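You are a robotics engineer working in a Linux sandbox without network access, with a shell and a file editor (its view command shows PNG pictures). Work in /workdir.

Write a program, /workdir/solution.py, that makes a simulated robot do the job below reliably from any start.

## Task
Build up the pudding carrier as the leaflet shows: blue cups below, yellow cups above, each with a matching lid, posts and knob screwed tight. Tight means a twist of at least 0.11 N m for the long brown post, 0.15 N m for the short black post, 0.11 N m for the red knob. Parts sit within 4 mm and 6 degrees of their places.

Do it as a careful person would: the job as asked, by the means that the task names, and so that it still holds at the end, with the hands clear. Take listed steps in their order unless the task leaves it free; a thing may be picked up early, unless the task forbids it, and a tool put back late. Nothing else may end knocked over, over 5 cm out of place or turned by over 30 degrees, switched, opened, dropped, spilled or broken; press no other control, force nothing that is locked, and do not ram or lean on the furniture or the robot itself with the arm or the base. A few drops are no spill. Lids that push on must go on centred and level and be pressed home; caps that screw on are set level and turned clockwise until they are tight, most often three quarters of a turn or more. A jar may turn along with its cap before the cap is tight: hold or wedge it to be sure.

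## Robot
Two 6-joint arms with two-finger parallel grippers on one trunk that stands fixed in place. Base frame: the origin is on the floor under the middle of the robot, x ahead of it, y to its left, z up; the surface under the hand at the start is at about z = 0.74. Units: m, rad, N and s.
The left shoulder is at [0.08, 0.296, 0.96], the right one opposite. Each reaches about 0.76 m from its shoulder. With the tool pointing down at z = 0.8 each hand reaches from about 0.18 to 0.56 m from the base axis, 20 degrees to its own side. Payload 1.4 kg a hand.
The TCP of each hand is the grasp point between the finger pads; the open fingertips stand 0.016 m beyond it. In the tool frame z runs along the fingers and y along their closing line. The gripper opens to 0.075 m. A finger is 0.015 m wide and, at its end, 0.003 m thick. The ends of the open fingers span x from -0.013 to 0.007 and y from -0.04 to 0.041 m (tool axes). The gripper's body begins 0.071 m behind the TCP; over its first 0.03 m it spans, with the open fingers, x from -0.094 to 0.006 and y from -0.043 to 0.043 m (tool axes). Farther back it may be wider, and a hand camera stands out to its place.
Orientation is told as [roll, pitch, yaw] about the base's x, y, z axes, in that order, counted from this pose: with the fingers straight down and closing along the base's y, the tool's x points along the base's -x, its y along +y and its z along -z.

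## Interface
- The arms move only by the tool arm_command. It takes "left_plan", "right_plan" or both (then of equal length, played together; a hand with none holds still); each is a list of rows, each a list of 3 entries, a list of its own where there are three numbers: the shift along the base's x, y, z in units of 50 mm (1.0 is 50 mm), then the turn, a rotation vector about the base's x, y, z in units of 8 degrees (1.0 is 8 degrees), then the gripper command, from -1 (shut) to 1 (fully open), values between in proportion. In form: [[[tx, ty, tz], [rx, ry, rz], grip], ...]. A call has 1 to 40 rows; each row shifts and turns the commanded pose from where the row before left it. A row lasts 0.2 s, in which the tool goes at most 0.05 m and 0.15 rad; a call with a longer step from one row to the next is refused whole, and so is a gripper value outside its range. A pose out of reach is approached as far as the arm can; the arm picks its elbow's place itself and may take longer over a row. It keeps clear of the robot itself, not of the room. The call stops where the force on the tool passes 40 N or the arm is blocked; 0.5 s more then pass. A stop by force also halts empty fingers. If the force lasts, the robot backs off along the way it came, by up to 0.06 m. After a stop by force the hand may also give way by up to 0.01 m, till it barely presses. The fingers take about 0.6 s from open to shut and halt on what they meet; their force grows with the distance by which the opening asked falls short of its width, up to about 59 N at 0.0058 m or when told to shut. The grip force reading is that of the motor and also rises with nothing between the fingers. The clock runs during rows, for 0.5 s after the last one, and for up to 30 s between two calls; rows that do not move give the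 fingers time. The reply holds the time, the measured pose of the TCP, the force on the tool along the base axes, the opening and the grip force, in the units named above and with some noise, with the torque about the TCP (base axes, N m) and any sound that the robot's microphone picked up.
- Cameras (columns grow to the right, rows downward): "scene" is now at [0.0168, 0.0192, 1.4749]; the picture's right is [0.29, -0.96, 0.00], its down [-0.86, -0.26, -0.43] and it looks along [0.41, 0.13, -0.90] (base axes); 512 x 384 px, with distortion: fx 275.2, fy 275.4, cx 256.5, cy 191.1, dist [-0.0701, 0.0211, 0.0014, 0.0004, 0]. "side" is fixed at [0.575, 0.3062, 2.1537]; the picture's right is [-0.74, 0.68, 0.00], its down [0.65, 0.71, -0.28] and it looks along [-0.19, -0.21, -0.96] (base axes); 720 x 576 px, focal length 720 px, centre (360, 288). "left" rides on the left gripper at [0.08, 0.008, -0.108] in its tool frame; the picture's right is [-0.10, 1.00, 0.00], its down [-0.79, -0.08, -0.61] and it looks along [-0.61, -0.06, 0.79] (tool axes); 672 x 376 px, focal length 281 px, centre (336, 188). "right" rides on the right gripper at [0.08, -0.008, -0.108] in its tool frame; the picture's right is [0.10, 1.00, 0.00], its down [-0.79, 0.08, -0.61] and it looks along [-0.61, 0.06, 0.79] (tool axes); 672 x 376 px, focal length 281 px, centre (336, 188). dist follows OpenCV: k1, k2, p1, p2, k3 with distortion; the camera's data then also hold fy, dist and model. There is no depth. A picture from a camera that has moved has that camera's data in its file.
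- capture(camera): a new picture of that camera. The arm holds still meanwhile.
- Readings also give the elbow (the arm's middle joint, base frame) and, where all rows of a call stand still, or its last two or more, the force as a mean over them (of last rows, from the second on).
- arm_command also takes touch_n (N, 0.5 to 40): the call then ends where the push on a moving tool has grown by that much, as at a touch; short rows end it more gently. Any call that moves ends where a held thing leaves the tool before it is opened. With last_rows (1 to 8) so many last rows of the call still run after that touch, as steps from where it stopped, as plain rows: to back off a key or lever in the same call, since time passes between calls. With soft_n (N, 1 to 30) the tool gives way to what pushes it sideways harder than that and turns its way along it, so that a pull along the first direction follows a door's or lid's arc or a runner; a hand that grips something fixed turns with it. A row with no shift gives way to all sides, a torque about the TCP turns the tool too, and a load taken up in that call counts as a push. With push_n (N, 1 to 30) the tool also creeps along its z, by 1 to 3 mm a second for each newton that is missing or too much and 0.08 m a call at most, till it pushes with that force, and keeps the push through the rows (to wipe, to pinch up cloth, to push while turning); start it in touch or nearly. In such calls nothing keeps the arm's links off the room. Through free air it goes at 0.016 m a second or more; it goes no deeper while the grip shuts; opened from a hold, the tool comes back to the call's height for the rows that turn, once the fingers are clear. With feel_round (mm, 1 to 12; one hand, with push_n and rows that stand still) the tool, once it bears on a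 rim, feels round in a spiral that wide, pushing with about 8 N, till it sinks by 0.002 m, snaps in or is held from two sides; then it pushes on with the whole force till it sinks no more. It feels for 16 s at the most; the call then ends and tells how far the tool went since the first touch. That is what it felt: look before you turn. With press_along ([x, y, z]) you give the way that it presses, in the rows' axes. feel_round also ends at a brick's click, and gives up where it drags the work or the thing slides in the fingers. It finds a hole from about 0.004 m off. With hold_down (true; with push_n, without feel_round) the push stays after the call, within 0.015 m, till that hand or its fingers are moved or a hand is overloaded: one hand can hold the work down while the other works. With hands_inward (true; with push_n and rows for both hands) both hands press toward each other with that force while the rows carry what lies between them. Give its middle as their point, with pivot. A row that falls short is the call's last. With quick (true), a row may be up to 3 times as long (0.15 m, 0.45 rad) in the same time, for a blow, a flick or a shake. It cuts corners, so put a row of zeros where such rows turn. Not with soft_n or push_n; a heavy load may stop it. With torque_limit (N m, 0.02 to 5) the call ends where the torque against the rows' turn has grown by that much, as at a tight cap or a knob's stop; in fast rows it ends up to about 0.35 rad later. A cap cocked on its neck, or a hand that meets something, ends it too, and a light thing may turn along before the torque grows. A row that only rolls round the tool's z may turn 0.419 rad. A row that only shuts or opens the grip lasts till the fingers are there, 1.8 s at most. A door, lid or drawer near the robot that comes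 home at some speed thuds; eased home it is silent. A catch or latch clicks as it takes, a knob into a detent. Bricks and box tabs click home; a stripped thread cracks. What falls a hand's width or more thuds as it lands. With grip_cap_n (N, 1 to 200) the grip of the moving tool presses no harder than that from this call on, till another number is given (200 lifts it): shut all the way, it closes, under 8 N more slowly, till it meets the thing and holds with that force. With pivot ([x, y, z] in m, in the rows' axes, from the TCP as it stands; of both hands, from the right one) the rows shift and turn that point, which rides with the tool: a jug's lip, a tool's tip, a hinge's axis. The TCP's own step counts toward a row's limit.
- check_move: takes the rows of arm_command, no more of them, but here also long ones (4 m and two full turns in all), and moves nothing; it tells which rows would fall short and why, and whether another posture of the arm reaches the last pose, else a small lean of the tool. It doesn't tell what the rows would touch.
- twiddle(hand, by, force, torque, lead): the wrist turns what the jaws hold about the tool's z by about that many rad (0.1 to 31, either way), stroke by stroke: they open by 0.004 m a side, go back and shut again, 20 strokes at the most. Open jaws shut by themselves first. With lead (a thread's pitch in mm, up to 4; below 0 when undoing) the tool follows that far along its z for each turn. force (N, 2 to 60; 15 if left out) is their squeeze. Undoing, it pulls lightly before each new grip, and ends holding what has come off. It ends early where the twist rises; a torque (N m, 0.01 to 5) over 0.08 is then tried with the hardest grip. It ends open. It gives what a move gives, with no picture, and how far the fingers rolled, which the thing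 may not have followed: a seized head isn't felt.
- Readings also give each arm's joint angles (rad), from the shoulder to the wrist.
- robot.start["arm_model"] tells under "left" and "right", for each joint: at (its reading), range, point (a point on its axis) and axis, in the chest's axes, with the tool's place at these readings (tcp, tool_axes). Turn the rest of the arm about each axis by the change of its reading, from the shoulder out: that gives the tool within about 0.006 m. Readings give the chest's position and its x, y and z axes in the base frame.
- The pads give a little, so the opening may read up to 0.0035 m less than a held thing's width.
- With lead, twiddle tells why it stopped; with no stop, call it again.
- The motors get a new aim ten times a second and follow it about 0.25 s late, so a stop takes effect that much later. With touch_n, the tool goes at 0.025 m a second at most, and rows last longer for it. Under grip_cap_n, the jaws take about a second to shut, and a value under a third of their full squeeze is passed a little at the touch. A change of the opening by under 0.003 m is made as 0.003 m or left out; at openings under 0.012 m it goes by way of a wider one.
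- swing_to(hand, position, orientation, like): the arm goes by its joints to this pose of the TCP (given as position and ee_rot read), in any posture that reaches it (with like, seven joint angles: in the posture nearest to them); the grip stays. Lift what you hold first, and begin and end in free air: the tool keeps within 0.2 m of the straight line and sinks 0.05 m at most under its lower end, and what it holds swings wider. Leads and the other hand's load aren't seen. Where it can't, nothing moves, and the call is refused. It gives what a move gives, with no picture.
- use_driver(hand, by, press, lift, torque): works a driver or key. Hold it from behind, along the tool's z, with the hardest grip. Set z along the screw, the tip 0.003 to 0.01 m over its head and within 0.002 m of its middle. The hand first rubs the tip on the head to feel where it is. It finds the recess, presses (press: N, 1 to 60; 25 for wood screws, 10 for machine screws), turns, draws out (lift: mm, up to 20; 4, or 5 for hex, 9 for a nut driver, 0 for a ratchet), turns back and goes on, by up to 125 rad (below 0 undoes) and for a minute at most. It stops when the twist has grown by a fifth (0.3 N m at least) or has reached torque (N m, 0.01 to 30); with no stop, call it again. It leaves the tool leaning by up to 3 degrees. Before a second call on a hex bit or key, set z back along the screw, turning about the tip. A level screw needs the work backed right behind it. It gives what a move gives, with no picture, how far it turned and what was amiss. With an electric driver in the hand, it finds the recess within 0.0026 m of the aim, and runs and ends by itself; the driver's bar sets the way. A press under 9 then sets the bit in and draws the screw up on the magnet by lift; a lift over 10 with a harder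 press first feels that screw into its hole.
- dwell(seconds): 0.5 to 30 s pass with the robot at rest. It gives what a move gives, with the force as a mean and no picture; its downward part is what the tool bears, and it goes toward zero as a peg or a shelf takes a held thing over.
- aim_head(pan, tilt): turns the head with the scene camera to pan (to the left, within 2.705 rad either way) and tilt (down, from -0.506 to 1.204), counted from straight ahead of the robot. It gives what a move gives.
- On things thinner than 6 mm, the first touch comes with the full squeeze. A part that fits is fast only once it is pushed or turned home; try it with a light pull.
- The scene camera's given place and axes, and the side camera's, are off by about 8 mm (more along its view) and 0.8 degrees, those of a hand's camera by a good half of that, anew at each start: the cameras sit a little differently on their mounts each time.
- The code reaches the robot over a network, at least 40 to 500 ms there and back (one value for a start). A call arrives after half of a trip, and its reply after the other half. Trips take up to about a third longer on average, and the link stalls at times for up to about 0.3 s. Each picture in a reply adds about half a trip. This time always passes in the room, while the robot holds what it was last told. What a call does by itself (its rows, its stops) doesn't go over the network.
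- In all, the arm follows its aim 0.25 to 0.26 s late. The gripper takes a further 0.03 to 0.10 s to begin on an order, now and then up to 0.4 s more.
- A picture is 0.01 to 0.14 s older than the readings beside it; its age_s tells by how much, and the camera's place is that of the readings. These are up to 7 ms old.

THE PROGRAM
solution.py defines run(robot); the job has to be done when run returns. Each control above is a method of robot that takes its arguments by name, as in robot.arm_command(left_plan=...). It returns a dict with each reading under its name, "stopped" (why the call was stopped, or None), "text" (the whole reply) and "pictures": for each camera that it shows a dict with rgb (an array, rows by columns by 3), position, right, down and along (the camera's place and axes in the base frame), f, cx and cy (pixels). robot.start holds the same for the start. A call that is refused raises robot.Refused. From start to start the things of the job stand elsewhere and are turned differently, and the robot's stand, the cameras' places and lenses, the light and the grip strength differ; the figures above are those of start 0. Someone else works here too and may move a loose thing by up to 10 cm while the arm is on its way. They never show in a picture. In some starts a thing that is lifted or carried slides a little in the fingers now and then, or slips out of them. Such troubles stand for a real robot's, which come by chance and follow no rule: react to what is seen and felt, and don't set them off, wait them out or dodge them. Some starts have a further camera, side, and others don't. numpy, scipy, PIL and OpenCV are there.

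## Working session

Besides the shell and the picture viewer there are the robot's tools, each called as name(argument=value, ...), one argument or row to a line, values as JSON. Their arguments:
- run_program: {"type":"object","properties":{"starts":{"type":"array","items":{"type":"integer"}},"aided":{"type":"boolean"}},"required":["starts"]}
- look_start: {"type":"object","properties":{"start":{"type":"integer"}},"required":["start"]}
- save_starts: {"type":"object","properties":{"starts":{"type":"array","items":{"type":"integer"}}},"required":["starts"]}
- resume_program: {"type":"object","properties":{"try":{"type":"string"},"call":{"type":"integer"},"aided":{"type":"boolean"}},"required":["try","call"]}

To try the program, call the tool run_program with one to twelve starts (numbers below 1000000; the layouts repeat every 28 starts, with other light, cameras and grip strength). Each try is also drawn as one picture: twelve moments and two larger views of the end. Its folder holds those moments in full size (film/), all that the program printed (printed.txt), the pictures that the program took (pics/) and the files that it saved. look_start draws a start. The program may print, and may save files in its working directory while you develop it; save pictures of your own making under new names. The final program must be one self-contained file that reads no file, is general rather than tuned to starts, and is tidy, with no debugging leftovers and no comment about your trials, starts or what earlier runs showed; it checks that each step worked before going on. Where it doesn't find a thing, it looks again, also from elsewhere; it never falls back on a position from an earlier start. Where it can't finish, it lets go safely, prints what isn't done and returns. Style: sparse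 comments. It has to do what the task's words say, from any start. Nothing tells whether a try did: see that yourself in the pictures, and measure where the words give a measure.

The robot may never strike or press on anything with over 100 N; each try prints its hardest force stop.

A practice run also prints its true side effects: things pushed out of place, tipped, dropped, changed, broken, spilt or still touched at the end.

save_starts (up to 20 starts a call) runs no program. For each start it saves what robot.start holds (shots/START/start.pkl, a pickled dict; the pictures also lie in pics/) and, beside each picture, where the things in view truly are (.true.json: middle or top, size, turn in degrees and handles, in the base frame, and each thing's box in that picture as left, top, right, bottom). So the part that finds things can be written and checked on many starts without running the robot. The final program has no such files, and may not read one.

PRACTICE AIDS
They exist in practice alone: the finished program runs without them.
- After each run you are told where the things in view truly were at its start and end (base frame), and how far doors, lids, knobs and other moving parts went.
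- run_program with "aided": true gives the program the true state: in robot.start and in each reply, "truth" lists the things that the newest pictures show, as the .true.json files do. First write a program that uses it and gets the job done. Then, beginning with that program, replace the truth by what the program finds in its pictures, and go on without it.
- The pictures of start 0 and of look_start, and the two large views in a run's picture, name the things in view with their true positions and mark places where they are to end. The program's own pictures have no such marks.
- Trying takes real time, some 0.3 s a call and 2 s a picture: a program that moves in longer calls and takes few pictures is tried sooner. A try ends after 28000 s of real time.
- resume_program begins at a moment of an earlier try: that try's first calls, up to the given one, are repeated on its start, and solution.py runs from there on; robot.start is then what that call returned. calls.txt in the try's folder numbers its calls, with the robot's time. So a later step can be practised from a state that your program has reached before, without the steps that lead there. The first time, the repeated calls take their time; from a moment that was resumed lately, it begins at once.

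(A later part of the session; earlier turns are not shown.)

```bash
cd /workdir; cat src/geo.py src/kin.py src/parts.py
```

```text
from kin import *
from scipy.spatial import ConvexHull
from scipy.spatial.distance import cdist

NOTHING, BLUE, YELLOW, WHITE, PUDDING, BROWN, BLACK, RED, STEEL, DARK = range(10)


class Shape:
    """Turned solids, each a centre and a profile of (r, z, paint) in mm that runs from below outward and up."""

    CELL, RIM = 0.0005, 0.06

    def __init__(self, *solids):
        rows, self.corners, self.solids = [], [], solids
        for (x, y), profile in solids:
            first = len(rows)
            for a, b in zip(profile, profile[1:]):
                rows.append([x, y, a[0], a[1], b[0], b[1], a[2]])
            self.corners += [(max(i - 1, first), i, 0) for i in range(first, len(rows)) if rows[i][2] > 0]
            if rows[-1][4] > 0:
                self.corners.append((len(rows) - 1, len(rows) - 1, 1))
        rows = np.array(rows, float)
        self.centre, self.a, self.b = rows[:, :2] / 1000, rows[:, 2:4] / 1000, rows[:, 4:6] / 1000
        self.paint = rows[:, 6].astype(int)
        self.normal = unit((self.b - self.a)[:, ::-1] * [1, -1])
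        self.height = self.a[:, 1].max()
        self.radius = self.a[:, 0].max()
        self.middle = np.array([0, 0, self.height / 2])
        self.reach = np.hypot(self.radius, self.height / 2)
        self.fields = None

    def lowest(self, tilt):
        """Height of the lowest point over the origin when the axis leans by tilt."""
        return (self.a[:, 1] * np.cos(tilt) - self.a[:, 0] * abs(np.sin(tilt))).min()

    def distance(self, X):
        """Signed distance of points given in the shape's own frame."""
        if self.fields is None:
            self.fields = []
            for centre, profile in self.solids:
                outline = (np.array(profile)[:, :2] / 1000 + [0, self.RIM]) / self.CELL
                solid = np.zeros((outline.max(0) + self.RIM / self.CELL).astype(int)[::-1], np.uint8)
                cv2.fillPoly(solid, [np.round(outline).astype(np.int32)], 1)
                outer, inner = (cv2.distanceTransform(m, cv2.DIST_L2, cv2.DIST_MASK_PRECISE) for m in (1 - solid, solid))
                self.fields.append((np.array(centre) / 1000, (outer - inner) * self.CELL))
        least = np.inf
        for (x, y), field in self.fields:
            r, z = np.hypot(X[..., 0] - x, X[..., 1] - y) / self.CELL, (X[..., 2] + self.RIM) / self.CELL
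            i, j = np.clip(z + 0.5, 0, field.shape[0] - 1).astype(int), np.minimum(r + 0.5, field.shape[1] - 1).astype(int)
            least = np.minimum(least, field[i, j] + np.maximum(np.hypot(z - i, r - j) - 1, 0) * self.CELL * 0.7)
        return least

    def skin(self, step):
        """Points all over the surface."""
        out = []
        for centre, a, b in zip(self.centre, self.a, self.b):
            for r, z in np.linspace(a, b, int(np.linalg.norm(b - a) / step) + 1, endpoint=False):
                t = np.linspace(0, 2 * np.pi, int(2 * np.pi * r / step) + 1, endpoint=False)
                out.append(np.c_[centre[0] + r * np.cos(t), centre[1] + r * np.sin(t), z + 0 * t])
        out = np.concatenate(out)
        return out[np.unique(np.round(out / (0.6 * step)), axis=0, return_index=True)[1]]

    def cast(self, eye, rays):
        """Depth and paint of the first hit of each ray, in the shape's own frame."""
        ox, oy = (eye[:2] - self.centre).T
        dx, dy, dz = rays[:, :1], rays[:, 1:2], rays[:, 2:]
        nr, nz = self.normal.T
        k0 = nr * self.a[:, 0] + nz * (self.a[:, 1] - eye[2])
        k1 = -nz * dz
        A = nr ** 2 * (dx * dx + dy * dy) - k1 * k1
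        B = nr ** 2 * (ox * dx + oy * dy) - k0 * k1
        C = nr ** 2 * (ox * ox + oy * oy) - k0 * k0
        with np.errstate(all="ignore"):
            t = np.where(nr == 0, -k0 / k1, (-B - np.sign(nr) * np.sqrt(B * B - A * C)) / A)
            r, z = np.sqrt((ox + t * dx) ** 2 + (oy + t * dy) ** 2) - self.a[:, 0], eye[2] + t * dz - self.a[:, 1]
            run = self.b - self.a
            along = (r * run[:, 0] + z * run[:, 1]) / (run ** 2).sum(1)
            t = np.where((t > 0) & (along >= 0) & (along <= 1) & (np.abs(r * nr + z * nz) < 1e-5), t, np.inf)
        first = t.argmin(1)
        depth = t[np.arange(len(t)), first]
        return depth, np.where(np.isfinite(depth), self.paint[first], NOTHING)

    def contours(self, eye, step):
        """Rows of point, tangent and place in the profile, on the outline and the borders between paints."""
        e = eye[:2] - self.centre
        rho, toward = np.linalg.norm(e, axis=1) + 1e-9, np.arctan2(e[:, 1], e[:, 0])
        nr, nz = self.normal.T
        lean = nz * (eye[2] - self.a[:, 1]) - nr * self.a[:, 0]
        out = []
        for i, j, end in self.corners:
            r, z = (self.b if end else self.a)[j]
            n = int(min(max(2 * np.pi * r / step, 12), 150))
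            t = np.arange(n) * 2 * np.pi / n
            near, far = (nr[k] * rho[k] * np.cos(t) + lean[k] > 0 for k in (i, j))
            t = t[near | far if i == j or self.paint[i] != self.paint[j] else near != far] + toward[j]
            c, s, zero = np.cos(t), np.sin(t), 0 * t
            out.append([self.centre[j, 0] + r * c, self.centre[j, 1] + r * s, z + zero, -s, c, zero, j + 0.999 * end + zero])
        for j in np.flatnonzero(np.abs(lean) < np.abs(nr) * rho):
            run = self.b[j] - self.a[j]
            n = int(np.hypot(*run) / step + 0.7)
            along = (np.arange(n) + 0.5) / max(n, 1)
            (r, z), (dr, dz) = (self.a[j] + along[:, None] * run).T, unit(run)
            for side in (-1, 1):
                t = toward[j] + side * np.arccos(-lean[j] / (nr[j] * rho[j])) + 0 * r
                c, s = np.cos(t), np.sin(t)
                out.append([self.centre[j, 0] + r * c, self.centre[j, 1] + r * s, z, dr * c, dr * s, dz + 0 * r, j + along])
        return np.concatenate(out, 1).T


class Block:
    """The convex hull of some points."""

    def __init__(self, points):
        self.points = np.array(points, float)
        self.planes = np.unique(ConvexHull(self.points).equations.round(5), axis=0).astype(np.float32)

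    def cast(self, eye, rays):
        slope = rays.astype(np.float32) @ self.planes[:, :3].T
        with np.errstate(all="ignore"):
            t = -(self.planes[:, :3] @ eye + self.planes[:, 3]).astype(np.float32) / slope
        enter, leave = np.where(slope < 0, t, 0).max(-1), np.where(slope >= 0, t, np.inf).min(-1)
        return np.where((enter < leave) & (enter > 0), enter, np.inf)


def box(*spans):
    return np.array(list(itertools.product(*spans)), float)


def rod(a, b, radius):
    """Corners of an eight-sided rod from a to b."""
    across = np.linalg.svd([np.subtract(b, a)])[2][1:]
    t = np.arange(8) * np.pi / 4
    ring = 1.05 * radius * np.c_[np.cos(t), np.sin(t)] @ across
    return np.r_[ring + a, ring + b]


def box_distance(X, low, high):
    d = np.maximum(low - X, X - high)
    return np.linalg.norm(np.maximum(d, 0), axis=-1) + np.minimum(d.max(-1), 0)


class Lens:
    def __init__(self, picture):
        self.f = np.array([picture["f"], picture.get("fy", picture["f"])])
        self.c = np.array([picture["cx"], picture["cy"]]) - 0.5
        self.dist = np.array(picture.get("dist", np.zeros(5)), float)
        self.size = np.array(picture["rgb"].shape[1::-1])
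        self.grid = self.rays(np.stack(np.meshgrid(*map(np.arange, self.size)), -1)).astype(np.float32)

    def warp(self, p):
        k1, k2, p1, p2, k3 = self.dist
        x, y = p[..., 0], p[..., 1]
        r2 = np.minimum(x * x + y * y, 3)
        s = 1 + r2 * (k1 + r2 * (k2 + r2 * k3))
        return np.stack([x * s + 2 * p1 * x * y + p2 * (r2 + 2 * x * x), y * s + p1 * (r2 + 2 * y * y) + 2 * p2 * x * y], -1)

    def pixels(self, X):
        p = X[..., :2] / np.maximum(X[..., 2:], 1e-3)
        return (self.warp(p) if self.dist.any() else p) * self.f + self.c

    def rays(self, uv):
        p = seen = (np.asarray(uv, float) - self.c) / self.f
        for _ in range(6 if self.dist.any() else 0):
            p = p + seen - self.warp(p)
        return np.concatenate([p, np.ones_like(p[..., :1])], -1)

    def inside(self, uv, margin=3):
        return ((uv >= margin) & (uv <= self.size - 1 - margin)).all(-1)

    def window(self, X, margin=1):
        """The rows and columns of the picture that hold the camera points X."""
        uv = self.pixels(X)
        low, high = (np.clip(c, 0, self.size).astype(int) for c in (uv.min(0) - margin, uv.max(0) + margin + 1))
        return slice(low[1], high[1]), slice(low[0], high[0])


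def given_camera(picture):
    return rigid([picture["right"], picture["down"], picture["along"]], picture["position"])


def cast_all(items, rays):
    """Depth, paint and owner along camera rays; items are (shape, pose in the camera's frame)."""
    depth, paint, owner = np.full(len(rays), np.inf), np.zeros(len(rays), int), np.full(len(rays), -1)
    directions = unit(rays)
    for k, (shape, T) in enumerate(items):
        middle = T[:3, :3] @ shape.middle + T[:3, 3]
        ahead = directions @ middle
        near = np.flatnonzero((middle @ middle - ahead ** 2 < shape.reach ** 2) & (ahead > -shape.reach))
        if len(near):
            d, p = shape.cast(-T[:3, :3].T @ T[:3, 3], rays[near] @ T[:3, :3])
            nearer = d < depth[near]
            near = near[nearer]
            depth[near], paint[near], owner[near] = d[nearer], p[nearer], k
    return depth, paint, owner


def sample(image, uv, how=cv2.INTER_LINEAR):
    uv = np.asarray(uv, np.float32)
    flat = uv.reshape(-1, uv.shape[-2], 2) if uv.ndim > 2 else uv[None]
    out = cv2.remap(image, flat[..., 0], flat[..., 1], how, borderMode=cv2.BORDER_REPLICATE)
    return out.reshape(uv.shape[:-1] + image.shape[2:])
import contextlib
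import itertools

import numpy as np
import cv2
from scipy.spatial.transform import Rotation

SIDE = {"left": 1.0, "right": -1.0}
UP = np.array([0.0, 0.0, 1.0])
TOOL_DOWN = np.diag([-1.0, 1.0, -1.0])
SHOULDER_Z, SHOULDER_OUT = 0.96, 0.02
UPPER_ARM, FOREARM, ELBOW_BEND, WRIST = 0.264, 0.2522, 0.2402, 0.074
TCP_OFFSET = np.array([0.044, 0.0, 0.1663])
Q_LOW = np.array([-2.5, -1.536, 0.2402, -1.536, -1.536, -2.059])
Q_HIGH = np.array([2.5, 2.059, 3.054, 1.536, 1.536, 2.059])


def other_than(hand):
    return "left" if hand == "right" else "right"


def unit(v):
    v = np.asarray(v, float)
    return v / np.maximum(np.linalg.norm(v, axis=-1, keepdims=True), 1e-12)


def rot(axis, angle):
    angle = np.asarray(angle, float)
    c, s = np.cos(angle), np.sin(angle)
    i, j = (axis + 1) % 3, (axis + 2) % 3
    R = np.zeros(angle.shape + (3, 3))
    R[..., axis, axis] = 1
    R[..., i, i], R[..., j, j], R[..., j, i], R[..., i, j] = c, c, s, -s
    return R


def exp_rot(w):
    return cv2.Rodrigues(np.asarray(w, float))[0]


def log_rot(R):
    return Rotation.from_matrix(R).as_rotvec()


def pose(R=None, p=(0, 0, 0)):
    R = np.eye(3) if R is None else np.asarray(R)
    T = np.zeros(R.shape[:-2] + (4, 4))
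    T[..., :3, :3], T[..., :3, 3], T[..., 3, 3] = R, p, 1
    return T


def inv(T):
    R = np.swapaxes(T[..., :3, :3], -1, -2)
    return pose(R, -np.einsum("...ij,...j->...i", R, T[..., :3, 3]))


def apply(T, X):
    return np.asarray(X) @ np.swapaxes(T[..., :3, :3], -1, -2) + (T[..., None, :3, 3] if T.ndim > 2 else T[:3, 3])


def shifted(T, d):
    T = T.copy()
    T[..., :3, 3] += d
    return T


def nudged(T, d):
    """T moved by the shift d[:3] and the turn d[3:], both in its own axes."""
    return T @ pose(exp_rot(d[3:]), d[:3])


def between(A, B):
    D = inv(A) @ B
    return np.r_[D[:3, 3], log_rot(D[:3, :3])]


def adjoint(T):
    R = T[:3, :3]
    return np.block([[R, np.cross(T[:3, 3], R.T).T], [np.zeros((3, 3)), R]])


def rigid(columns, p):
    U, _, V = np.linalg.svd(np.transpose(columns))
    return pose(U @ V, p)


def chain(hand, q):
    """Joint points, joint axes and tool pose for joint angles q (..., 6)."""
    q = np.asarray(q, float)
    Z = rot(2, q[..., 0])
    out, across = Z[..., 0], Z[..., 1]

    def link(angle):
        return np.sin(angle)[..., None] * out + np.cos(angle)[..., None] * UP

    pitch = q[..., 1] + q[..., 2] + q[..., 3]
    root = np.array([0.06, 0.3 * SIDE[hand], SHOULDER_Z]) + 0 * out
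    shoulder = root + SHOULDER_OUT * out
    elbow = shoulder + UPPER_ARM * link(q[..., 1])
    wrist = elbow + FOREARM * link(q[..., 1] + q[..., 2] - ELBOW_BEND)
    cross = wrist + WRIST * link(pitch)
    A = Z @ rot(1, pitch - np.pi)
    B = A @ rot(0, q[..., 4])
    R = B @ rot(2, q[..., 5]) @ TOOL_DOWN
    points = np.stack([root, shoulder, elbow, wrist, cross, cross], -2)
    axes = np.stack([Z[..., 2], across, across, across, A[..., 0], B[..., 2]], -2)
    return points, axes, pose(R, cross + R @ TCP_OFFSET)


def fk(hand, q):
    return chain(hand, q)[2]


def jacobian(hand, q):
    points, axes, T = chain(hand, q)
    return np.swapaxes(np.concatenate([np.cross(axes, T[..., None, :3, 3] - points), axes], -1), -1, -2)


def ik(hand, T, error=0):
    """Joint readings for tool poses T and the least room (rad) to a joint limit; below 0 is out of reach."""
    R = T[..., :3, :3]
    cross = T[..., :3, 3] - R @ TCP_OFFSET - np.array([0.06, 0.3 * SIDE[hand], SHOULDER_Z])
    q1 = np.arctan2(cross[..., 1], cross[..., 0])
    M = rot(2, -q1) @ R @ TOOL_DOWN
    q5 = -np.arcsin(np.clip(M[..., 1, 2], -1, 1))
    pitch = np.arctan2(M[..., 0, 2], M[..., 2, 2]) + np.pi
    q6 = np.arctan2(M[..., 1, 0], M[..., 1, 1])
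    r = np.hypot(cross[..., 0], cross[..., 1]) - SHOULDER_OUT - WRIST * np.sin(pitch)
    z = cross[..., 2] - WRIST * np.cos(pitch)
    c = (r * r + z * z - UPPER_ARM ** 2 - FOREARM ** 2) / (2 * UPPER_ARM * FOREARM)
    bend = np.arccos(np.clip(c, -1, 1))
    q2 = np.arctan2(r, z) - np.arctan2(FOREARM * np.sin(bend), UPPER_ARM + FOREARM * np.cos(bend))
    q = np.stack([q1, q2, bend + ELBOW_BEND, pitch - q2 - bend - ELBOW_BEND, q5, q6], -1) - error
    return q, room_of(q) - np.maximum(c - 1, 0)


def bend_of(q):
    return q[..., 2] - ELBOW_BEND


def drawn_in(q, bend):
    """The readings q with the wrist drawn toward the shoulder till the elbow has at least that bend."""
    return q + np.maximum(bend - bend_of(q), 0)[..., None] * (0, -0.49, 1, -0.51, 0, 0)


def room_of(q):
    return np.minimum(q - Q_LOW, Q_HIGH - q).min(-1)


def read_pose(reply, hand):
    R = Rotation.from_euler("xyz", reply[hand + "_ee_rot"]).as_matrix() @ TOOL_DOWN
    return pose(R, reply[hand + "_position"])


def offset(A, B):
    """The shift and turn from pose A to pose B, in the room's axes."""
    return np.r_[(B - A)[:3, 3], log_rot(B[:3, :3] @ A[:3, :3].T)]


def read_joints(reply, hand):
    """The joint readings, which are coarse, refined by the tool's pose."""
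    side, rounding = SIDE[hand], np.repeat([0.00005, 0.0003], 3)
    q = (np.delete(reply[hand + "_joint angles"], 2) - (0, 0, 0, 0, np.pi / 2, 0)) * (-side, 1, 1, 1, side, side)
    J = jacobian(hand, q) / rounding[:, None]
    return q + np.linalg.solve(J.T @ J + np.eye(6) / 0.0006 ** 2, J.T @ (offset(fk(hand, q), read_pose(reply, hand)) / rounding))


def line(A, B, count):
    turn = log_rot(B[:3, :3] @ A[:3, :3].T)
    return np.array([pose(exp_rot(turn * t) @ A[:3, :3], A[:3, 3] + (B - A)[:3, 3] * t) for t in np.linspace(0, 1, count)])


def swung(T, point, angles):
    """T turned about the upright through a point."""
    return pose(None, point) @ pose(rot(2, angles)) @ shifted(T, -np.asarray(point))


def backed(T, distance):
    return T @ pose(None, (0, 0, -distance))


def tool_pose(p, yaw=0.0, tilt=0.0):
    """Fingers level; tilt above 0 points them toward the heading yaw, with the camera underneath."""
    return pose(rot(2, yaw) @ rot(1, -np.asarray(tilt, float)) @ TOOL_DOWN, p)
from geo import *

TABLE, BOARD = 0.74, 0.754
RING_CENTRES = [53.9 * np.array([np.cos(a), np.sin(a)]) for a in np.radians([180, 60, -60])]


def turned(*runs):
    """A solid about the shape's axis, from runs of a paint followed by profile points."""
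    return (0, 0), [(r, z, run[0]) for run in runs for r, z in run[1:]]


def rings(paint, z, height):
    return [(c, [(30.35, z, paint), (30.35, z + height, paint), (27.8, z + height, paint), (26, z, paint)]) for c in RING_CENTRES]


def cup(paint):
    return Shape(turned([paint, (0, 0), (22, 0), (24.7, 6), (27, 14), (27.4, 41), (26.7, 42), (24.7, 42), (24, 41)],
                        [PUDDING, (23.8, 33), (0, 33)]))


def lid(paint):
    return Shape(turned([paint, (0, 0), (18, 0), (22, 6), (27.4, 6), (27.4, 8.2), (5.7, 13), (5.7, 15.3), (7.9, 16.3), (7.9, 24.5), (6.4, 26), (0, 26)]))


BASE = Shape(turned([NOTHING, (0, 0), (80, 0)], [BLUE, (80, 10.4), (88.5, 10.4), (88.5, 13)], [WHITE, (86.8, 13)],
                    [STEEL, (3, 13), (3, 23), (1.5, 25), (0, 25)]), *rings(BLUE, 13, 6.5))
TIER = Shape(turned([YELLOW, (0, 0), (88, 0), (88, 3)], [WHITE, (87.6, 3), (13, 3), (13, 20)], [NOTHING, (3.5, 20), (3.5, 5), (0, 5)]),
             *rings(YELLOW, 3, 6))
LONG_POST = Shape(turned([BROWN, (0, 0), (14, 0), (14, 5), (9, 11.7), (9, 46), (12.4, 50), (12.4, 72)], [STEEL, (3, 72), (3, 102), (1.5, 104), (0, 104)]))
SHORT_POST = Shape(turned([BLACK, (0, 0), (14, 0), (14, 5), (9, 12), (9, 38), (11, 42), (11, 64)], [STEEL, (3, 64), (3, 74), (1.5, 76), (0, 76)]))
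KNOB = Shape(turned([RED, (0, 0), (12, 0), (12, 8), (17.6, 11.5), (17.7, 23), (16.3, 25.6), (0, 25.6)]))


class Kind:
    """leans: how its axis may lean (degrees) on a flat top; perches: how else it may be found, as across an edge;
    bands: (low, high, width) in mm where it may be held, the best first; force: how hard; folds: its symmetry, 0 if round."""

    def __init__(self, name, shape, paint, count, leans, perches, bands, force, folds=0):
        self.name, self.shape, self.paint, self.count, self.force, self.folds = name, shape, paint, count, force, folds
        self.leans, self.rests, self.bands = np.radians(leans), np.radians(leans + perches), np.array(bands) / 1000


KINDS = {kind.name: kind for kind in [
    Kind("base", BASE, WHITE, 1, [0], [], [], 0, 3),
    Kind("tier", TIER, WHITE, 1, [0], [], [(13, 17, 26)], 35, 3),
    Kind("long post", LONG_POST, BROWN, 1, [0, 91], [78, 104], [(55, 67, 25), (19, 39, 18)], 25),
    Kind("short post", SHORT_POST, BLACK, 1, [0, 93], [80, 108], [(47, 59, 22), (19, 31, 18)], 25),
    Kind("knob", KNOB, RED, 1, [0, 63, 90], [180], [(14.5, 19.5, 35.5), (3, 5, 24)], 20),
    Kind("blue cup", cup(BLUE), BLUE, 3, [0, 88], [27, 180], [(20, 38, 55)], 20),
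    Kind("yellow cup", cup(YELLOW), YELLOW, 3, [0, 88], [27, 180], [(20, 38, 55)], 20),
    Kind("blue lid", lid(BLUE), BLUE, 3, [0], [36, 145], [(19, 23, 16), (6.5, 7.5, 55)], 15),
    Kind("yellow lid", lid(YELLOW), YELLOW, 3, [0], [36, 145], [(19, 23, 16), (6.5, 7.5, 55)], 15)]}
```

```bash
cd /workdir; cat src/body.py src/plan.py
```

```text
from parts import *

# A finger in the tool frame (mm): z, the pad's back edge in x, the finger's thickness.
FINGER = np.array([(16, -4, 2.4), (10, -9.9, 3.4), (2, -17.7, 4.6), (-6, -23.6, 5.8), (-10, -26.5, 6.4), (-18, -32.4, 9.3),
                   (-26, -38.3, 12.6), (-34, -44.2, 15.8), (-44, -60, 21), (-56, -98, 29)])
FINGER_FRONT, TOE = 7.0, 0.02
LINK_RADII = 0.05, 0.04, 0.042


def camera_mount(hand):
    s = SIDE[hand]
    return rigid([(-0.0975 * s, 0.9952, 0), (-0.7871, -0.0772 * s, -0.612), (-0.609, -0.0596 * s, 0.7909)],
                 (0.0798, 0.0077 * s, -0.1082 if s > 0 else -0.1071))


def finger_corners(rows, side):
    return np.array([(x, side * (TOE * (16 - z) + y), z) for z, back, thick in rows
                     for x, y in ((back, 0), (back, 0.7 * thick), (FINGER_FRONT, 0), (FINGER_FRONT, thick))]) / 1000


FINGER_BLOCKS = [(side, Block(finger_corners(FINGER[rows], side)))
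                 for side in (-1, 1) for rows in ([0, 2, 4], [4, 7], [7, 8], [8, 9])]
HAND_BLOCKS = [Block(points / 1000) for points in (
    box((-100, 9), (-50, 50), (-88, -68)), box((-8, 9), (-50, 50), (-68, -53)), rod((-44, 0, -88), (-44, 0, -215), 31),
    box((-15, 75), (-10, 10), (-128, -116)), box((71, 101), (-22, 22), (-137, -106)))]


def hand_blocks(T, width):
    fingers = [(block, T @ pose(None, (0, side * width / 2, 0))) for side, block in FINGER_BLOCKS]
    return fingers + [(block, T) for block in HAND_BLOCKS]


def finger_outline(width):
    """Points, tangents and inward directions along those edges of the fingers that their own camera sees."""
    z, back, thick = FINGER[:8].T
    lines = [(np.c_[back, 0 * z, z][:7], (1, 0, 0)), (np.c_[FINGER_FRONT + 0 * z, thick, z], (0, -1, 0)),
             (np.array([(5.5, 0.3, 16.1), (-2.5, 0, 16.1)]), (0, 0, -1))]
    out = []
    for side, (line, inward) in itertools.product((-1, 1), lines):
        line = (line / 1000 + np.outer(width / 2 + TOE * (0.016 - line[:, 2] / 1000), (0, 1, 0))) * (1, side, 1)
        for a, b in zip(line, line[1:]):
            out += [[a + (b - a) * t, unit(b - a), np.multiply(inward, (1, side, 1))] for t in (0.2, 0.4, 0.6, 0.8)]
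    return np.swapaxes(out, 0, 1)


def hand_balls():
    """Rows of centre, radius and the finger that the ball moves with (0 for none), which fill the hand."""
    balls = []
    for z in (14.5, 9, 3, -4, -12, -21, -31, -42, -56):
        back, thick = (np.interp(-z, -FINGER[:, 0], FINGER[:, k]) for k in (1, 2))
        r = thick / 2 + 0.3
        for x in np.linspace(back + r, FINGER_FRONT - r, int((FINGER_FRONT - back) / max(7, 1.8 * r)) + 2):
            balls += [(x, side * (TOE * (16 - z) + thick / 2), z, r, side) for side in (-1, 1)]
    balls += [(x, y, -69, 22, 0) for x in (-81, -57, -33, -10) for y in (-33, 0, 33)]
    balls += [(-44, 0, z, 34, 0) for z in (-105, -140, -175, -205)] + [(-84, 0, -97, 20, 0)]
    balls += [(x, 0, -122, 12, 0) for x in (5, 25, 45, 62)] + [(86, y, -121, 21, 0) for y in (-8, 8)]
    return np.array(balls) / (1000, 1000, 1000, 1000, 1)


HAND_BALLS = hand_balls()
LINK_STEPS = np.linspace(0, 1, 6)[:, None]


def link_ends(hand, q):
    points, axes, _ = chain(hand, q)
    return [points[..., k, :] for k in (1, 2, 3)] + [points[..., 4, :] + 0.03 * unit(points[..., 4, :] - points[..., 3, :])]


def link_balls(hand, q):
    ends = [p[..., None, :] for p in link_ends(hand, q)]
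    centres = np.concatenate([a + (b - a) * LINK_STEPS for a, b in zip(ends, ends[1:])], -2)
    return centres, np.repeat(LINK_RADII, len(LINK_STEPS))


def gravity_torques(hand, q):
    points, axes, T = chain(hand, q)
    centres = np.r_[(points[1:4] + points[2:5]) / 2, [points[4] + 0.06 * T[:3, 2]]]
    weights = np.outer([1.4, 1.0, 0.5, 0.9], -9.81 * UP)
    carried = np.array([1, 2, 3, 5]) >= np.arange(6)[:, None]
    return (np.einsum("jkc,jc->jk", np.cross(centres - points[:, None], weights), axes) * carried).sum(1)
from move import *

TURNS = np.arange(24) * 15 * DEGREE
SLANTS = np.arange(-150, 161, 10) * DEGREE
# Where the middle of the held band lies on the pad (tool x, z), and what such a shallow grip costs.
PAD_SPOTS = np.array([(-2, 0, 1), (-1, 0, 6), (0.5, 0, 10), (3.5, 0, 11), (1.5, 0, 12.5)]) / 1000
PAD_COSTS = np.array([0, 0.15, 0.5, 0.8, 0.9])
PLAY, STAND_OFF, LIFT, REGRASP_COST = 0.009, 0.055, 0.035, 4.0
PAPER_CELL, PAPER_CORNER = 0.005, np.array([0.0, -0.8])


def shortage(value, least, plenty):
    """A cost that is 0 from plenty on, 1 at least and endless below."""
    return np.where(value < least, np.inf, np.clip((plenty - value) / (plenty - least), 0, 1) ** 2)


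def opening_for(width, play=PLAY):
    return np.minimum(width + 2 * play, MAX_OPENING)


def hand_centres(width):
    return HAND_BALLS[:, :3] + HAND_BALLS[:, 4:] * np.reshape(width, np.shape(width) + (1, 1)) / 2 * [0, 1, 0]


def finger_room(shape, holds, width, opening):
    """The least gap between a thing and the hand that comes up to it and nearly shuts on it."""
    stages = (holds, width + 0.006), (holds, opening), (backed(holds, 0.012), opening)
    return np.min([(shape.distance(hand_centres(w) @ T[:, :3, :3].swapaxes(1, 2) + T[:, None, :3, 3]) - HAND_BALLS[:, 3]).min(1) for T, w in stages], 0)


class Grips:
    """Ways to hold a kind of thing: tool poses in its frame, by class and by turn about its axis."""

    def __init__(self, poses, widths, openings, costs):
        self.poses, self.widths, self.openings, self.costs = map(np.array, (poses, widths, openings, costs))

    @classmethod
    def usual(cls, kind):
        low, high, width = kind.bands[0]
        rows = []
        for slant in SLANTS:
            found = 0
            for spot, cost in zip(PAD_SPOTS, PAD_COSTS):
                T = tool_pose((0, 0, (low + high) / 2), TURNS, slant) @ pose(None, -spot)
                fits = finger_room(kind.shape, T, width, opening_for(width)) > 0.001
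                if fits.any() and found < 3:
                    found += fits.all()
                    rows.append((T, width, opening_for(width), np.where(fits, cost + 0.5 * (slant < -0.05), np.inf)))
        return cls(*zip(*rows))


class Leg:
    """One carry: a hand takes a thing by the tool pose hold in the thing's frame and leaves it in the pose end."""

    def __init__(self, cost, hand=None, grips=None, index=None, end=None):
        self.cost, self.hand, self.end = cost, hand, end
        if np.isfinite(cost):
            self.hold, self.width, self.opening = grips.poses[index], grips.widths[index[0]], grips.openings[index[0]]

    def __lt__(self, other):
        return self.cost < other.cost


class Planner:
    def __init__(self, world):
        self.world, self.paper, self.home, self.imagined = world, np.ones((2, 2)), None, None
        self.grips = {name: Grips.usual(kind) for name, kind in KINDS.items() if len(kind.bands)}
        self.skins = {name: kind.shape.skin(0.007 if kind.folds else 0.005) for name, kind in KINDS.items()}
        self.parked = {hand: ik(hand, tool_pose((0.26, 0.36 * side, 1.01)))[0] for hand, side in SIDE.items()}

    @property
    def base(self):
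        """Where the base stood at first."""
        if self.home is not None:
            return self.home
        return self.world.of("base")[0].pose[:3, 3] if self.world.of("base") else np.array([0.46, 0, BOARD])

    def board(self):
        return np.array([(-0.181, -0.381, -0.05), (0.141, 0.381, 0)]) + (*self.base[:2], BOARD)

    def map_paper(self, view):
        """Maps the leaflets that stand behind the board, from a picture taken from above."""
        x, y = np.mgrid[0:1.2:PAPER_CELL, PAPER_CORNER[1]:0.8:PAPER_CELL]
        X = apply(inv(view.camera.pose), np.stack([x, y, TABLE + 0 * x], -1))
        white = view.planes[WHITE] * (view.cover > 8)
        for thing in self.world.things:
            self.world.explain(view, thing, seen := np.ones(white.shape, bool))
            white = white * seen
        uv = view.lens.pixels(X)
        paper = (sample(white, uv) > 0.5) & view.lens.inside(uv) & (x > self.board()[1, 0] + 0.015)
        paper = cv2.morphologyEx(cv2.morphologyEx(paper.astype(np.uint8), cv2.MORPH_OPEN, np.ones((3, 3))), cv2.MORPH_CLOSE, np.ones((15, 15)))
        self.paper = cv2.distanceTransform(1 - paper, cv2.DIST_L2, 5) * PAPER_CELL

    def balls(self, hand, q, width):
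        arm = self.world.arms[hand]
        T, (links, radii) = arm.tools(q), link_balls(hand, q + arm.error)
        fingers = hand_centres(width) @ T[..., :3, :3].swapaxes(-1, -2) + T[..., None, :3, 3]
        return np.concatenate([fingers, apply(arm.placement, links)], -2), np.r_[HAND_BALLS[:, 3], radii], T

    @property
    def obstacles(self):
        return [t for t in self.imagined or self.world.things if not t.held]

    @contextlib.contextmanager
    def imagining(self, things):
        before, self.imagined = self.imagined, things
        try:
            yield
        finally:
            self.imagined = before

    def held_by(self, hand):
        return next((t for t in self.world.things if t.parent is self.world.arms[hand]), None)

    def room_distance(self, X, skip=()):
        """The distance from points to the furniture and to the things that aren't in a hand."""
        cell = np.clip((X[..., :2] - PAPER_CORNER) / PAPER_CELL, 0, np.array(self.paper.shape) - 1).astype(int)
        d = np.minimum.reduce([X[..., 2] - TABLE, box_distance(X, *self.board()), self.base[1] + 0.6 - X[..., 1],
                               self.paper[cell[..., 0], cell[..., 1]] - 0.012 + np.maximum(X[..., 2] - 1.1, 0)])
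        for thing in self.obstacles:
            if thing not in skip:
                near = ((X - thing.middle) ** 2).sum(-1) < (thing.shape.reach + 0.07) ** 2
                d[near] = np.minimum(d[near], thing.shape.distance(apply(inv(thing.pose), X[near])))
        return d

    def clearance(self, hand, q, width, skip=(), loaded=False, alone=False):
        """The least gap round an arm at readings q (n, 6); alone takes the other arm as parked."""
        X, radii, T = self.balls(hand, q, width)
        own = np.arange(len(radii)) < len(HAND_BALLS)
        held = self.held_by(hand) if loaded else None
        if held:
            skin = apply(held.T, self.skins[held.kind.name])
            X, radii, own = np.concatenate([X, apply(T, skin)], 1), np.r_[radii, np.zeros(len(skin))], np.r_[own, np.ones(len(skin), bool)]
        gap = np.minimum(self.room_distance(X, skip), box_distance(X, STAND[0], STAND[-1]) - 0.004) - radii
        column = np.array([0.06, 0.3 * SIDE[hand], 0.95])
        gap[:, own] = np.minimum(gap[:, own], np.linalg.norm(X[:, own] - column, axis=-1) - 0.1 - radii[own])
        other = other_than(hand)
        arm = self.world.arms[other]
        Y, sizes, _ = self.balls(other, self.parked[other] if alone else arm.q, arm.width)
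        Y, sizes = Y[sizes > 0.004], sizes[sizes > 0.004] + 0.012
        if self.held_by(other) and not alone:
            skin = apply(self.held_by(other).pose, self.skins[self.held_by(other).kind.name][::3])
            Y, sizes = np.r_[Y, skin], np.r_[sizes, np.full(len(skin), 0.005)]
        near = box_distance(X, Y.min(0), Y.max(0)) < 0.14
        if near.any():
            gap[near] = np.minimum(gap[near], (cdist(X[near], Y) - sizes).min(1) - np.broadcast_to(radii, near.shape)[near])
        return gap.min(1)

    def ease(self, hand, T):
        """Readings for tool poses and the cost of their nearness to the arm's limits."""
        q, room = self.world.arms[hand].joints(T)
        return q, 1.5 * shortage(room, 0.03, 0.25) + 2 * shortage(bend_of(q), 0.2, 0.7)

    def raised(self, hand, q, height):
        """Readings that have the hand that much higher, drawn in toward the shoulder as far as it has to be."""
        arm = self.world.arms[hand]
        return drawn_in(arm.joints(shifted(arm.tools(q), height * UP))[0], np.minimum(bend_of(q) + 2 * height, 0.5))

    def grip_costs(self, hand, thing, T, grips):
        """The cost of each class and turn of grip on a thing at the pose T, for taking it or leaving it there."""
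        tools = T @ grips.poses
        (q, ease), (near, _), (far, far_ease) = (self.ease(hand, backed(tools, d)) for d in (0, 0.02, STAND_OFF))
        above = self.raised(hand, q, LIFT)
        cost = ease + 0.3 * far_ease + 0.5 * shortage(room_of(above), 0.03, 0.25) + 0.6 * (1 + tools[..., 2, 2]) + grips.costs / 2
        shut, wide = (np.broadcast_to(w[:, None], cost.shape) for w in (grips.widths, grips.openings))
        for at, widths, least, plenty in ((q, wide, 0.0012, 0.006), (q, shut, 0.0012, 0.005), (near, wide, 0.003, 0.012),
                                          (far, wide, 0.006, 0.02), (above, shut, 0.003, 0.015)):
            ok = np.isfinite(cost)
            if ok.any():
                cost[ok] += shortage(self.clearance(hand, at[ok], widths[ok], [thing], alone=True), least, plenty)
        return cost

    def awkward_grip(self, hand, thing, band):
        """Searches freely for a grip on a thing that none of the usual ones reaches; gives its cost and the grip."""
        arm, (low, high, width) = self.world.arms[hand], band
        lower, upper = np.array([(low, -np.pi, -np.pi, -0.15, -0.006, 0, 0.004, -1), (high, np.pi, np.pi, 0.15, 0.004, 0.0125, PLAY, 1)])
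        random = np.random.default_rng(self.world.clock)
        X, best = random.uniform(lower, upper, (30000, 8)), (np.inf, None)
        for scale in (0.1, 0.06, 0.04, 0.025, 0.015, 0):
            height, turn, slant, skew, x, z, play, bias = X.T
            x, opening = np.maximum(x, 0.9 * z - 0.0115), opening_for(width, play)
            holds = tool_pose(np.outer(height, UP), turn, slant) @ pose(rot(2, skew)) @ pose(None, -np.c_[x, bias * (play - 0.004), z])
            q, room = arm.joints(thing.pose @ holds)
            far, far_room = arm.joints(backed(thing.pose @ holds, STAND_OFF))
            lack = np.maximum(0.05 - np.minimum(room, far_room), 0) + np.maximum(0.2 - bend_of(q), 0) / 10 + np.maximum(arm.tools(q)[:, 2, 2] + 0.35, 0)
            keep = np.argsort(lack)[:1000]
            X, holds, q, far, opening, lack = (a[keep] for a in (X, holds, q, far, opening, lack[:]))
            gaps = [self.clearance(hand, at, w, [thing], alone=True) - least for at, w, least in (
                (q, opening, 0), (far, opening, 0.005), (self.raised(hand, q, LIFT), opening, 0.003))]
            gap = np.min([*gaps, finger_room(thing.shape, holds, width, opening) - 0.001], 0)
            cost = (100 * lack + 600 * np.maximum(0.002 - gap, 0) + 100 * np.maximum(0.005 - gaps[0], 0) + 3 * np.maximum(0.45 - bend_of(q), 0)
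                    + 20 * X[:, 3] ** 2 + (X[:, 5] / 0.012) ** 2 + 120 * (PLAY - X[:, 6]) + 0.3 * X[:, 7] ** 2)
            order = np.argsort(cost)[:30]
            k = order[0]
            if lack[k] < 0.003 and gap[k] > -0.002 and cost[k] < best[0]:
                best = cost[k], Grips([pose(rot(2, TURNS)) @ holds[k]], [width], [opening[k]], [0 * TURNS])
            self.why = np.r_[X[k, :4] * (1000, 57.3, 57.3, 57.3), X[k, 4:7] * 1000, X[k, 7]], cost[k], lack[k], bend_of(q[k]), np.array([g[k] for g in gaps] + [gap[k]]) * 1000, 180 - tilt_of(thing.pose @ holds[k]) / DEGREE  #dev
            X = np.repeat(X[order], 25, 0)
            X = np.clip(X + scale * (upper - lower) * (2, 0.25, 0.25, 2, 2, 2, 2, 2) * random.normal(size=X.shape), lower - (0, 9, 9, 0, 0, 0, 0, 0), upper + (0, 9, 9, 0, 0, 0, 0, 0))
        return best

    def spots(self, thing):
        """Free places on the board to put a thing down for a new grip."""
        low, high = self.board()
        X = np.mgrid[max(low[0] + 0.04, 0.27):high[0] - 0.04:0.01, low[1] + 0.05:high[1] - 0.05:0.01].reshape(2, -1).T
        others = [t for t in self.obstacles if t is not thing]
        free = np.min([cdist(X, apply(t.pose, self.skins[t.kind.name][::5])[:, :2]).min(1) for t in others], 0)
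        value, out = np.minimum(free, 0.085) - 0.12 * np.maximum(X[:, 0] - 0.4, 0), []
        for y in (0.22, 0, -0.22):
            best = (value - 0.12 * np.abs(X[:, 1] - y)).argmax()
            if free[best] > thing.shape.radius + 0.012 and not any(np.linalg.norm(X[best] - p) < 0.05 for p in out):
                out.append(X[best])
        return out

    def resting_poses(self, thing):
        shape, out = thing.shape, []
        for spot, lean in itertools.product(self.spots(thing), thing.kind.leans):
            for yaw in np.arange(8 if lean else 1) * np.pi / 4:
                R = rot(2, yaw) @ rot(1, lean)
                T = pose(R, np.r_[spot - (R @ shape.middle)[:2], BOARD - shape.lowest(lean)])
                if self.room_distance(apply(T, self.skins[thing.kind.name]) + 0.008 * UP, [thing]).min() > 0.007:
                    out.append(T)
        return out

    def route(self, thing, goal):
        """The first leg of the cheapest way to bring a thing to its goal: (cost, hand, class, turn, pose to leave it in)."""
        poses = [thing.pose, goal]
        tables = [{hand: self.grip_costs(hand, thing, T) for hand in SIDE} for T in poses]

        def leg(i, j):
            best = (np.inf,)
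            for hand in SIDE:
                cost = tables[i][hand] + self.best_by_class(thing.kind, tables[j][hand])
                best = min(best, (cost.min(), hand, *np.unravel_index(cost.argmin(), cost.shape), j))
            return best

        best = leg(0, 1)
        if best[0] > REGRASP_COST + 2:
            poses += self.resting_poses(thing)
            tables += [{hand: self.grip_costs(hand, thing, T) for hand in SIDE} for T in poses[2:]]
            stops = range(2, len(poses))
            toll = {i: REGRASP_COST + (tilt_of(poses[i]) > 0.1) for i in stops}
            rest = {i: leg(i, 1)[0] + toll[i] for i in stops}
            for _ in range(2):
                rest = {i: min([rest[i]] + [leg(i, j)[0] + toll[i] + rest[j] for j in stops if np.isfinite(rest[j])]) for i in stops}
            for i in stops:
                first = leg(0, i)
                best = min(best, (first[0] + rest[i], *first[1:]))
        return (*best[:4], poses[best[4]]) if np.isfinite(best[0]) else None

    def leaving(self, hand, thing, goal, hover, bonus=None):
        """The best turn of a held thing's goal pose, for setting it down from hover above and drawing back."""
        arm = self.world.arms[hand]
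        count = thing.kind.folds or 72
        goals = goal @ pose(rot(2, np.arange(count) * 2 * np.pi / count))
        tools = goals @ inv(thing.T)
        cost = np.zeros(count)
        wide = opening_for(arm.width)
        for T, width, least, plenty in ((tools, wide, 0.0005, 0.008), (tools, arm.width, 0.0005, 0.008),
                                        (shifted(tools, hover * UP), arm.width, 0.003, 0.015), (backed(tools, 0.04), wide, 0.003, 0.015)):
            q, ease = self.ease(hand, T)
            cost += ease / 2 + shortage(self.clearance(hand, q, width, [thing], alone=True), least, plenty)
        cost += 0.3 * np.abs(q[:, 4:]).sum(1) - (0 if bonus is None else bonus(tools))
        return goals[cost.argmin()] if np.isfinite(cost.min()) else None

    def strokes(self, thing, height, width, hands=SIDE):
        """The best way to turn an upright thing: a hand, a tool pose and how far it may swing clockwise from there."""
        angles, best = np.arange(72) * -5 * DEGREE, (0,)
        middle = apply(thing.pose, (0, 0, height))
        for hand, slant in itertools.product(hands, np.arange(0, 56, 5) * DEGREE):
            T = swung(tool_pose(middle, 0, slant) @ pose(None, -PAD_SPOTS[1]), middle, angles)
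            q, room = self.world.arms[hand].joints(T)
            ok = (room > 0.1) & (q[:, 2] - ELBOW_BEND > 0.4)
            if ok.any():
                ok[ok] = self.clearance(hand, q[ok], width + 0.014, [thing], alone=True) > 0.008
            for first in np.flatnonzero(ok & ~np.roll(ok, 1)):
                span = min(np.roll(ok, -first).argmin() - 1, 30) * 5 * DEGREE
                start = first + (np.roll(ok, -first).argmin() - 1 - round(span / DEGREE / 5)) // 2
                best = max(best, (span - 1.5 * slant, hand, T[start % 72], span), key=lambda way: way[0])
        return best[1:]

    def shortfall(self, hand, path, width):
        """How far a path falls short of keeping 2 cm from everything, or of gaining on the gaps at its ends."""
        T = fk(hand, path)
        gone = np.r_[0, np.cumsum(np.linalg.norm(np.diff(T[:, :3, 3], axis=0), axis=1) + 0.1 * np.abs(np.diff(path, axis=0)).max(1))]
        gap = self.clearance(hand, path, width, loaded=True)
        wanted, needed = (np.minimum(most, np.minimum(gap[0] + gain * gone, gap[-1] + gain * (gone[-1] - gone)) - 0.002)
                          for most, gain in ((0.02, 0.15), (0.008, 0.03)))
        return max((wanted - gap).max(), 0) if (gap >= needed).all() else np.inf

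    def joined(self, hand, a, b, level):
        """Readings from a to b, along the tool's straight line if level asks for it and the arm can."""
        arm = self.world.arms[hand]
        A, B = arm.tools(a), arm.tools(b)
        count = int(np.linalg.norm((B - A)[:3, 3]) / 0.012 + np.abs(b - a).max() / 0.08) + 2
        if level:
            q, room = arm.joints(line(A, B, count))
            if room.min() > min(room[0], room[-1], 0.04) - 0.01 and np.abs(np.diff(q, axis=0)).max() < 0.2:
                return q
        return np.linspace(a, b, count)

    def transit(self, hand, goal, width):
        """Paths, to be played one after the other, that bring the arm to the readings goal; or None."""
        arm = self.world.arms[hand]
        start, heights = arm.q, (arm.tool[2, 3], arm.tools(goal)[2, 3])
        ways = [[]]
        for level in max(heights) + np.array([0.0, 0.03, 0.06, 0.1, 0.15, 0.2]):
            ways.append([self.raised(hand, q, level - z) for q, z in zip((start, goal), heights) if level - z > 0.005])
        back = arm.joints(backed(arm.tool, 0.05))
        spare = np.random.default_rng(self.world.clock).normal(0, 0.3, (30, 6)) + (start + goal + self.parked[hand]) / 3
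        for first in ([], [back[0]] if back[1] > 0.02 else []):
            ways += [first + [self.raised(hand, (first or [start])[0], 0.06), via, self.raised(hand, goal, 0.08)]
                     for via in np.clip([self.parked[hand], *spare], Q_LOW + 0.3, Q_HIGH - 0.1)]
        best, least = None, np.inf
        for count, vias in enumerate(ways):
            stops = [start, *vias, goal]
            paths = [self.joined(hand, a, b, True) for a, b in zip(stops, stops[1:])]
            short = self.shortfall(hand, np.concatenate(paths), width)
            if short < least - 0.001:
                best, least = paths, short
            if least <= 0.001 * max(count - 6, 0):
                break
        return best

    def viewpoints(self, hand, point, distances, dislike=None, skip=()):
        """Readings from which the hand's camera has a clear view of a point, best first; dislike rates the lines of sight."""
        arm = self.world.arms[hand]
        yaw, tilt, far = box(TURNS, np.arange(-20, 75, 10) * DEGREE, distances).T
        T = tool_pose((0, 0, 0), yaw, tilt)
        sight = T[:, :3, :3] @ (-np.sin(0.37), 0, np.cos(0.37))
        T = shifted(T, point - sight * far[:, None] - T[:, :3, :3] @ arm.camera.T[:3, 3])
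        q, cost = self.ease(hand, T)
        cost = cost + 0.3 * np.abs(q - arm.q).sum(1) + 4 * far + (0 if dislike is None else dislike(sight))
        order = [i for i in np.argsort(cost)[:250] if np.isfinite(cost[i])]
        if not order:
            return []
        q, cost, sight, far = q[order], cost[order], sight[order], far[order]
        cost += shortage(self.clearance(hand, q, MAX_OPENING, loaded=True), 0.015, 0.035)
        rays = point - sight[:, None] * (0.02 + np.linspace(0, 1, 14) * (far[:, None] - 0.02))[..., None]
        other = other_than(hand)
        Y, sizes, _ = self.balls(other, self.world.arms[other].q, self.world.arms[other].width)
        hidden = np.minimum((cdist(rays.reshape(-1, 3), Y) - sizes).min(1).reshape(rays.shape[:2]), self.room_distance(rays, skip))
        cost += 2 * shortage(np.minimum(hidden, box_distance(rays, STAND[0], STAND[-1])).min(1), 0.001, 0.012)
        return [q[i] for i in np.argsort(cost) if np.isfinite(cost[i])]
```

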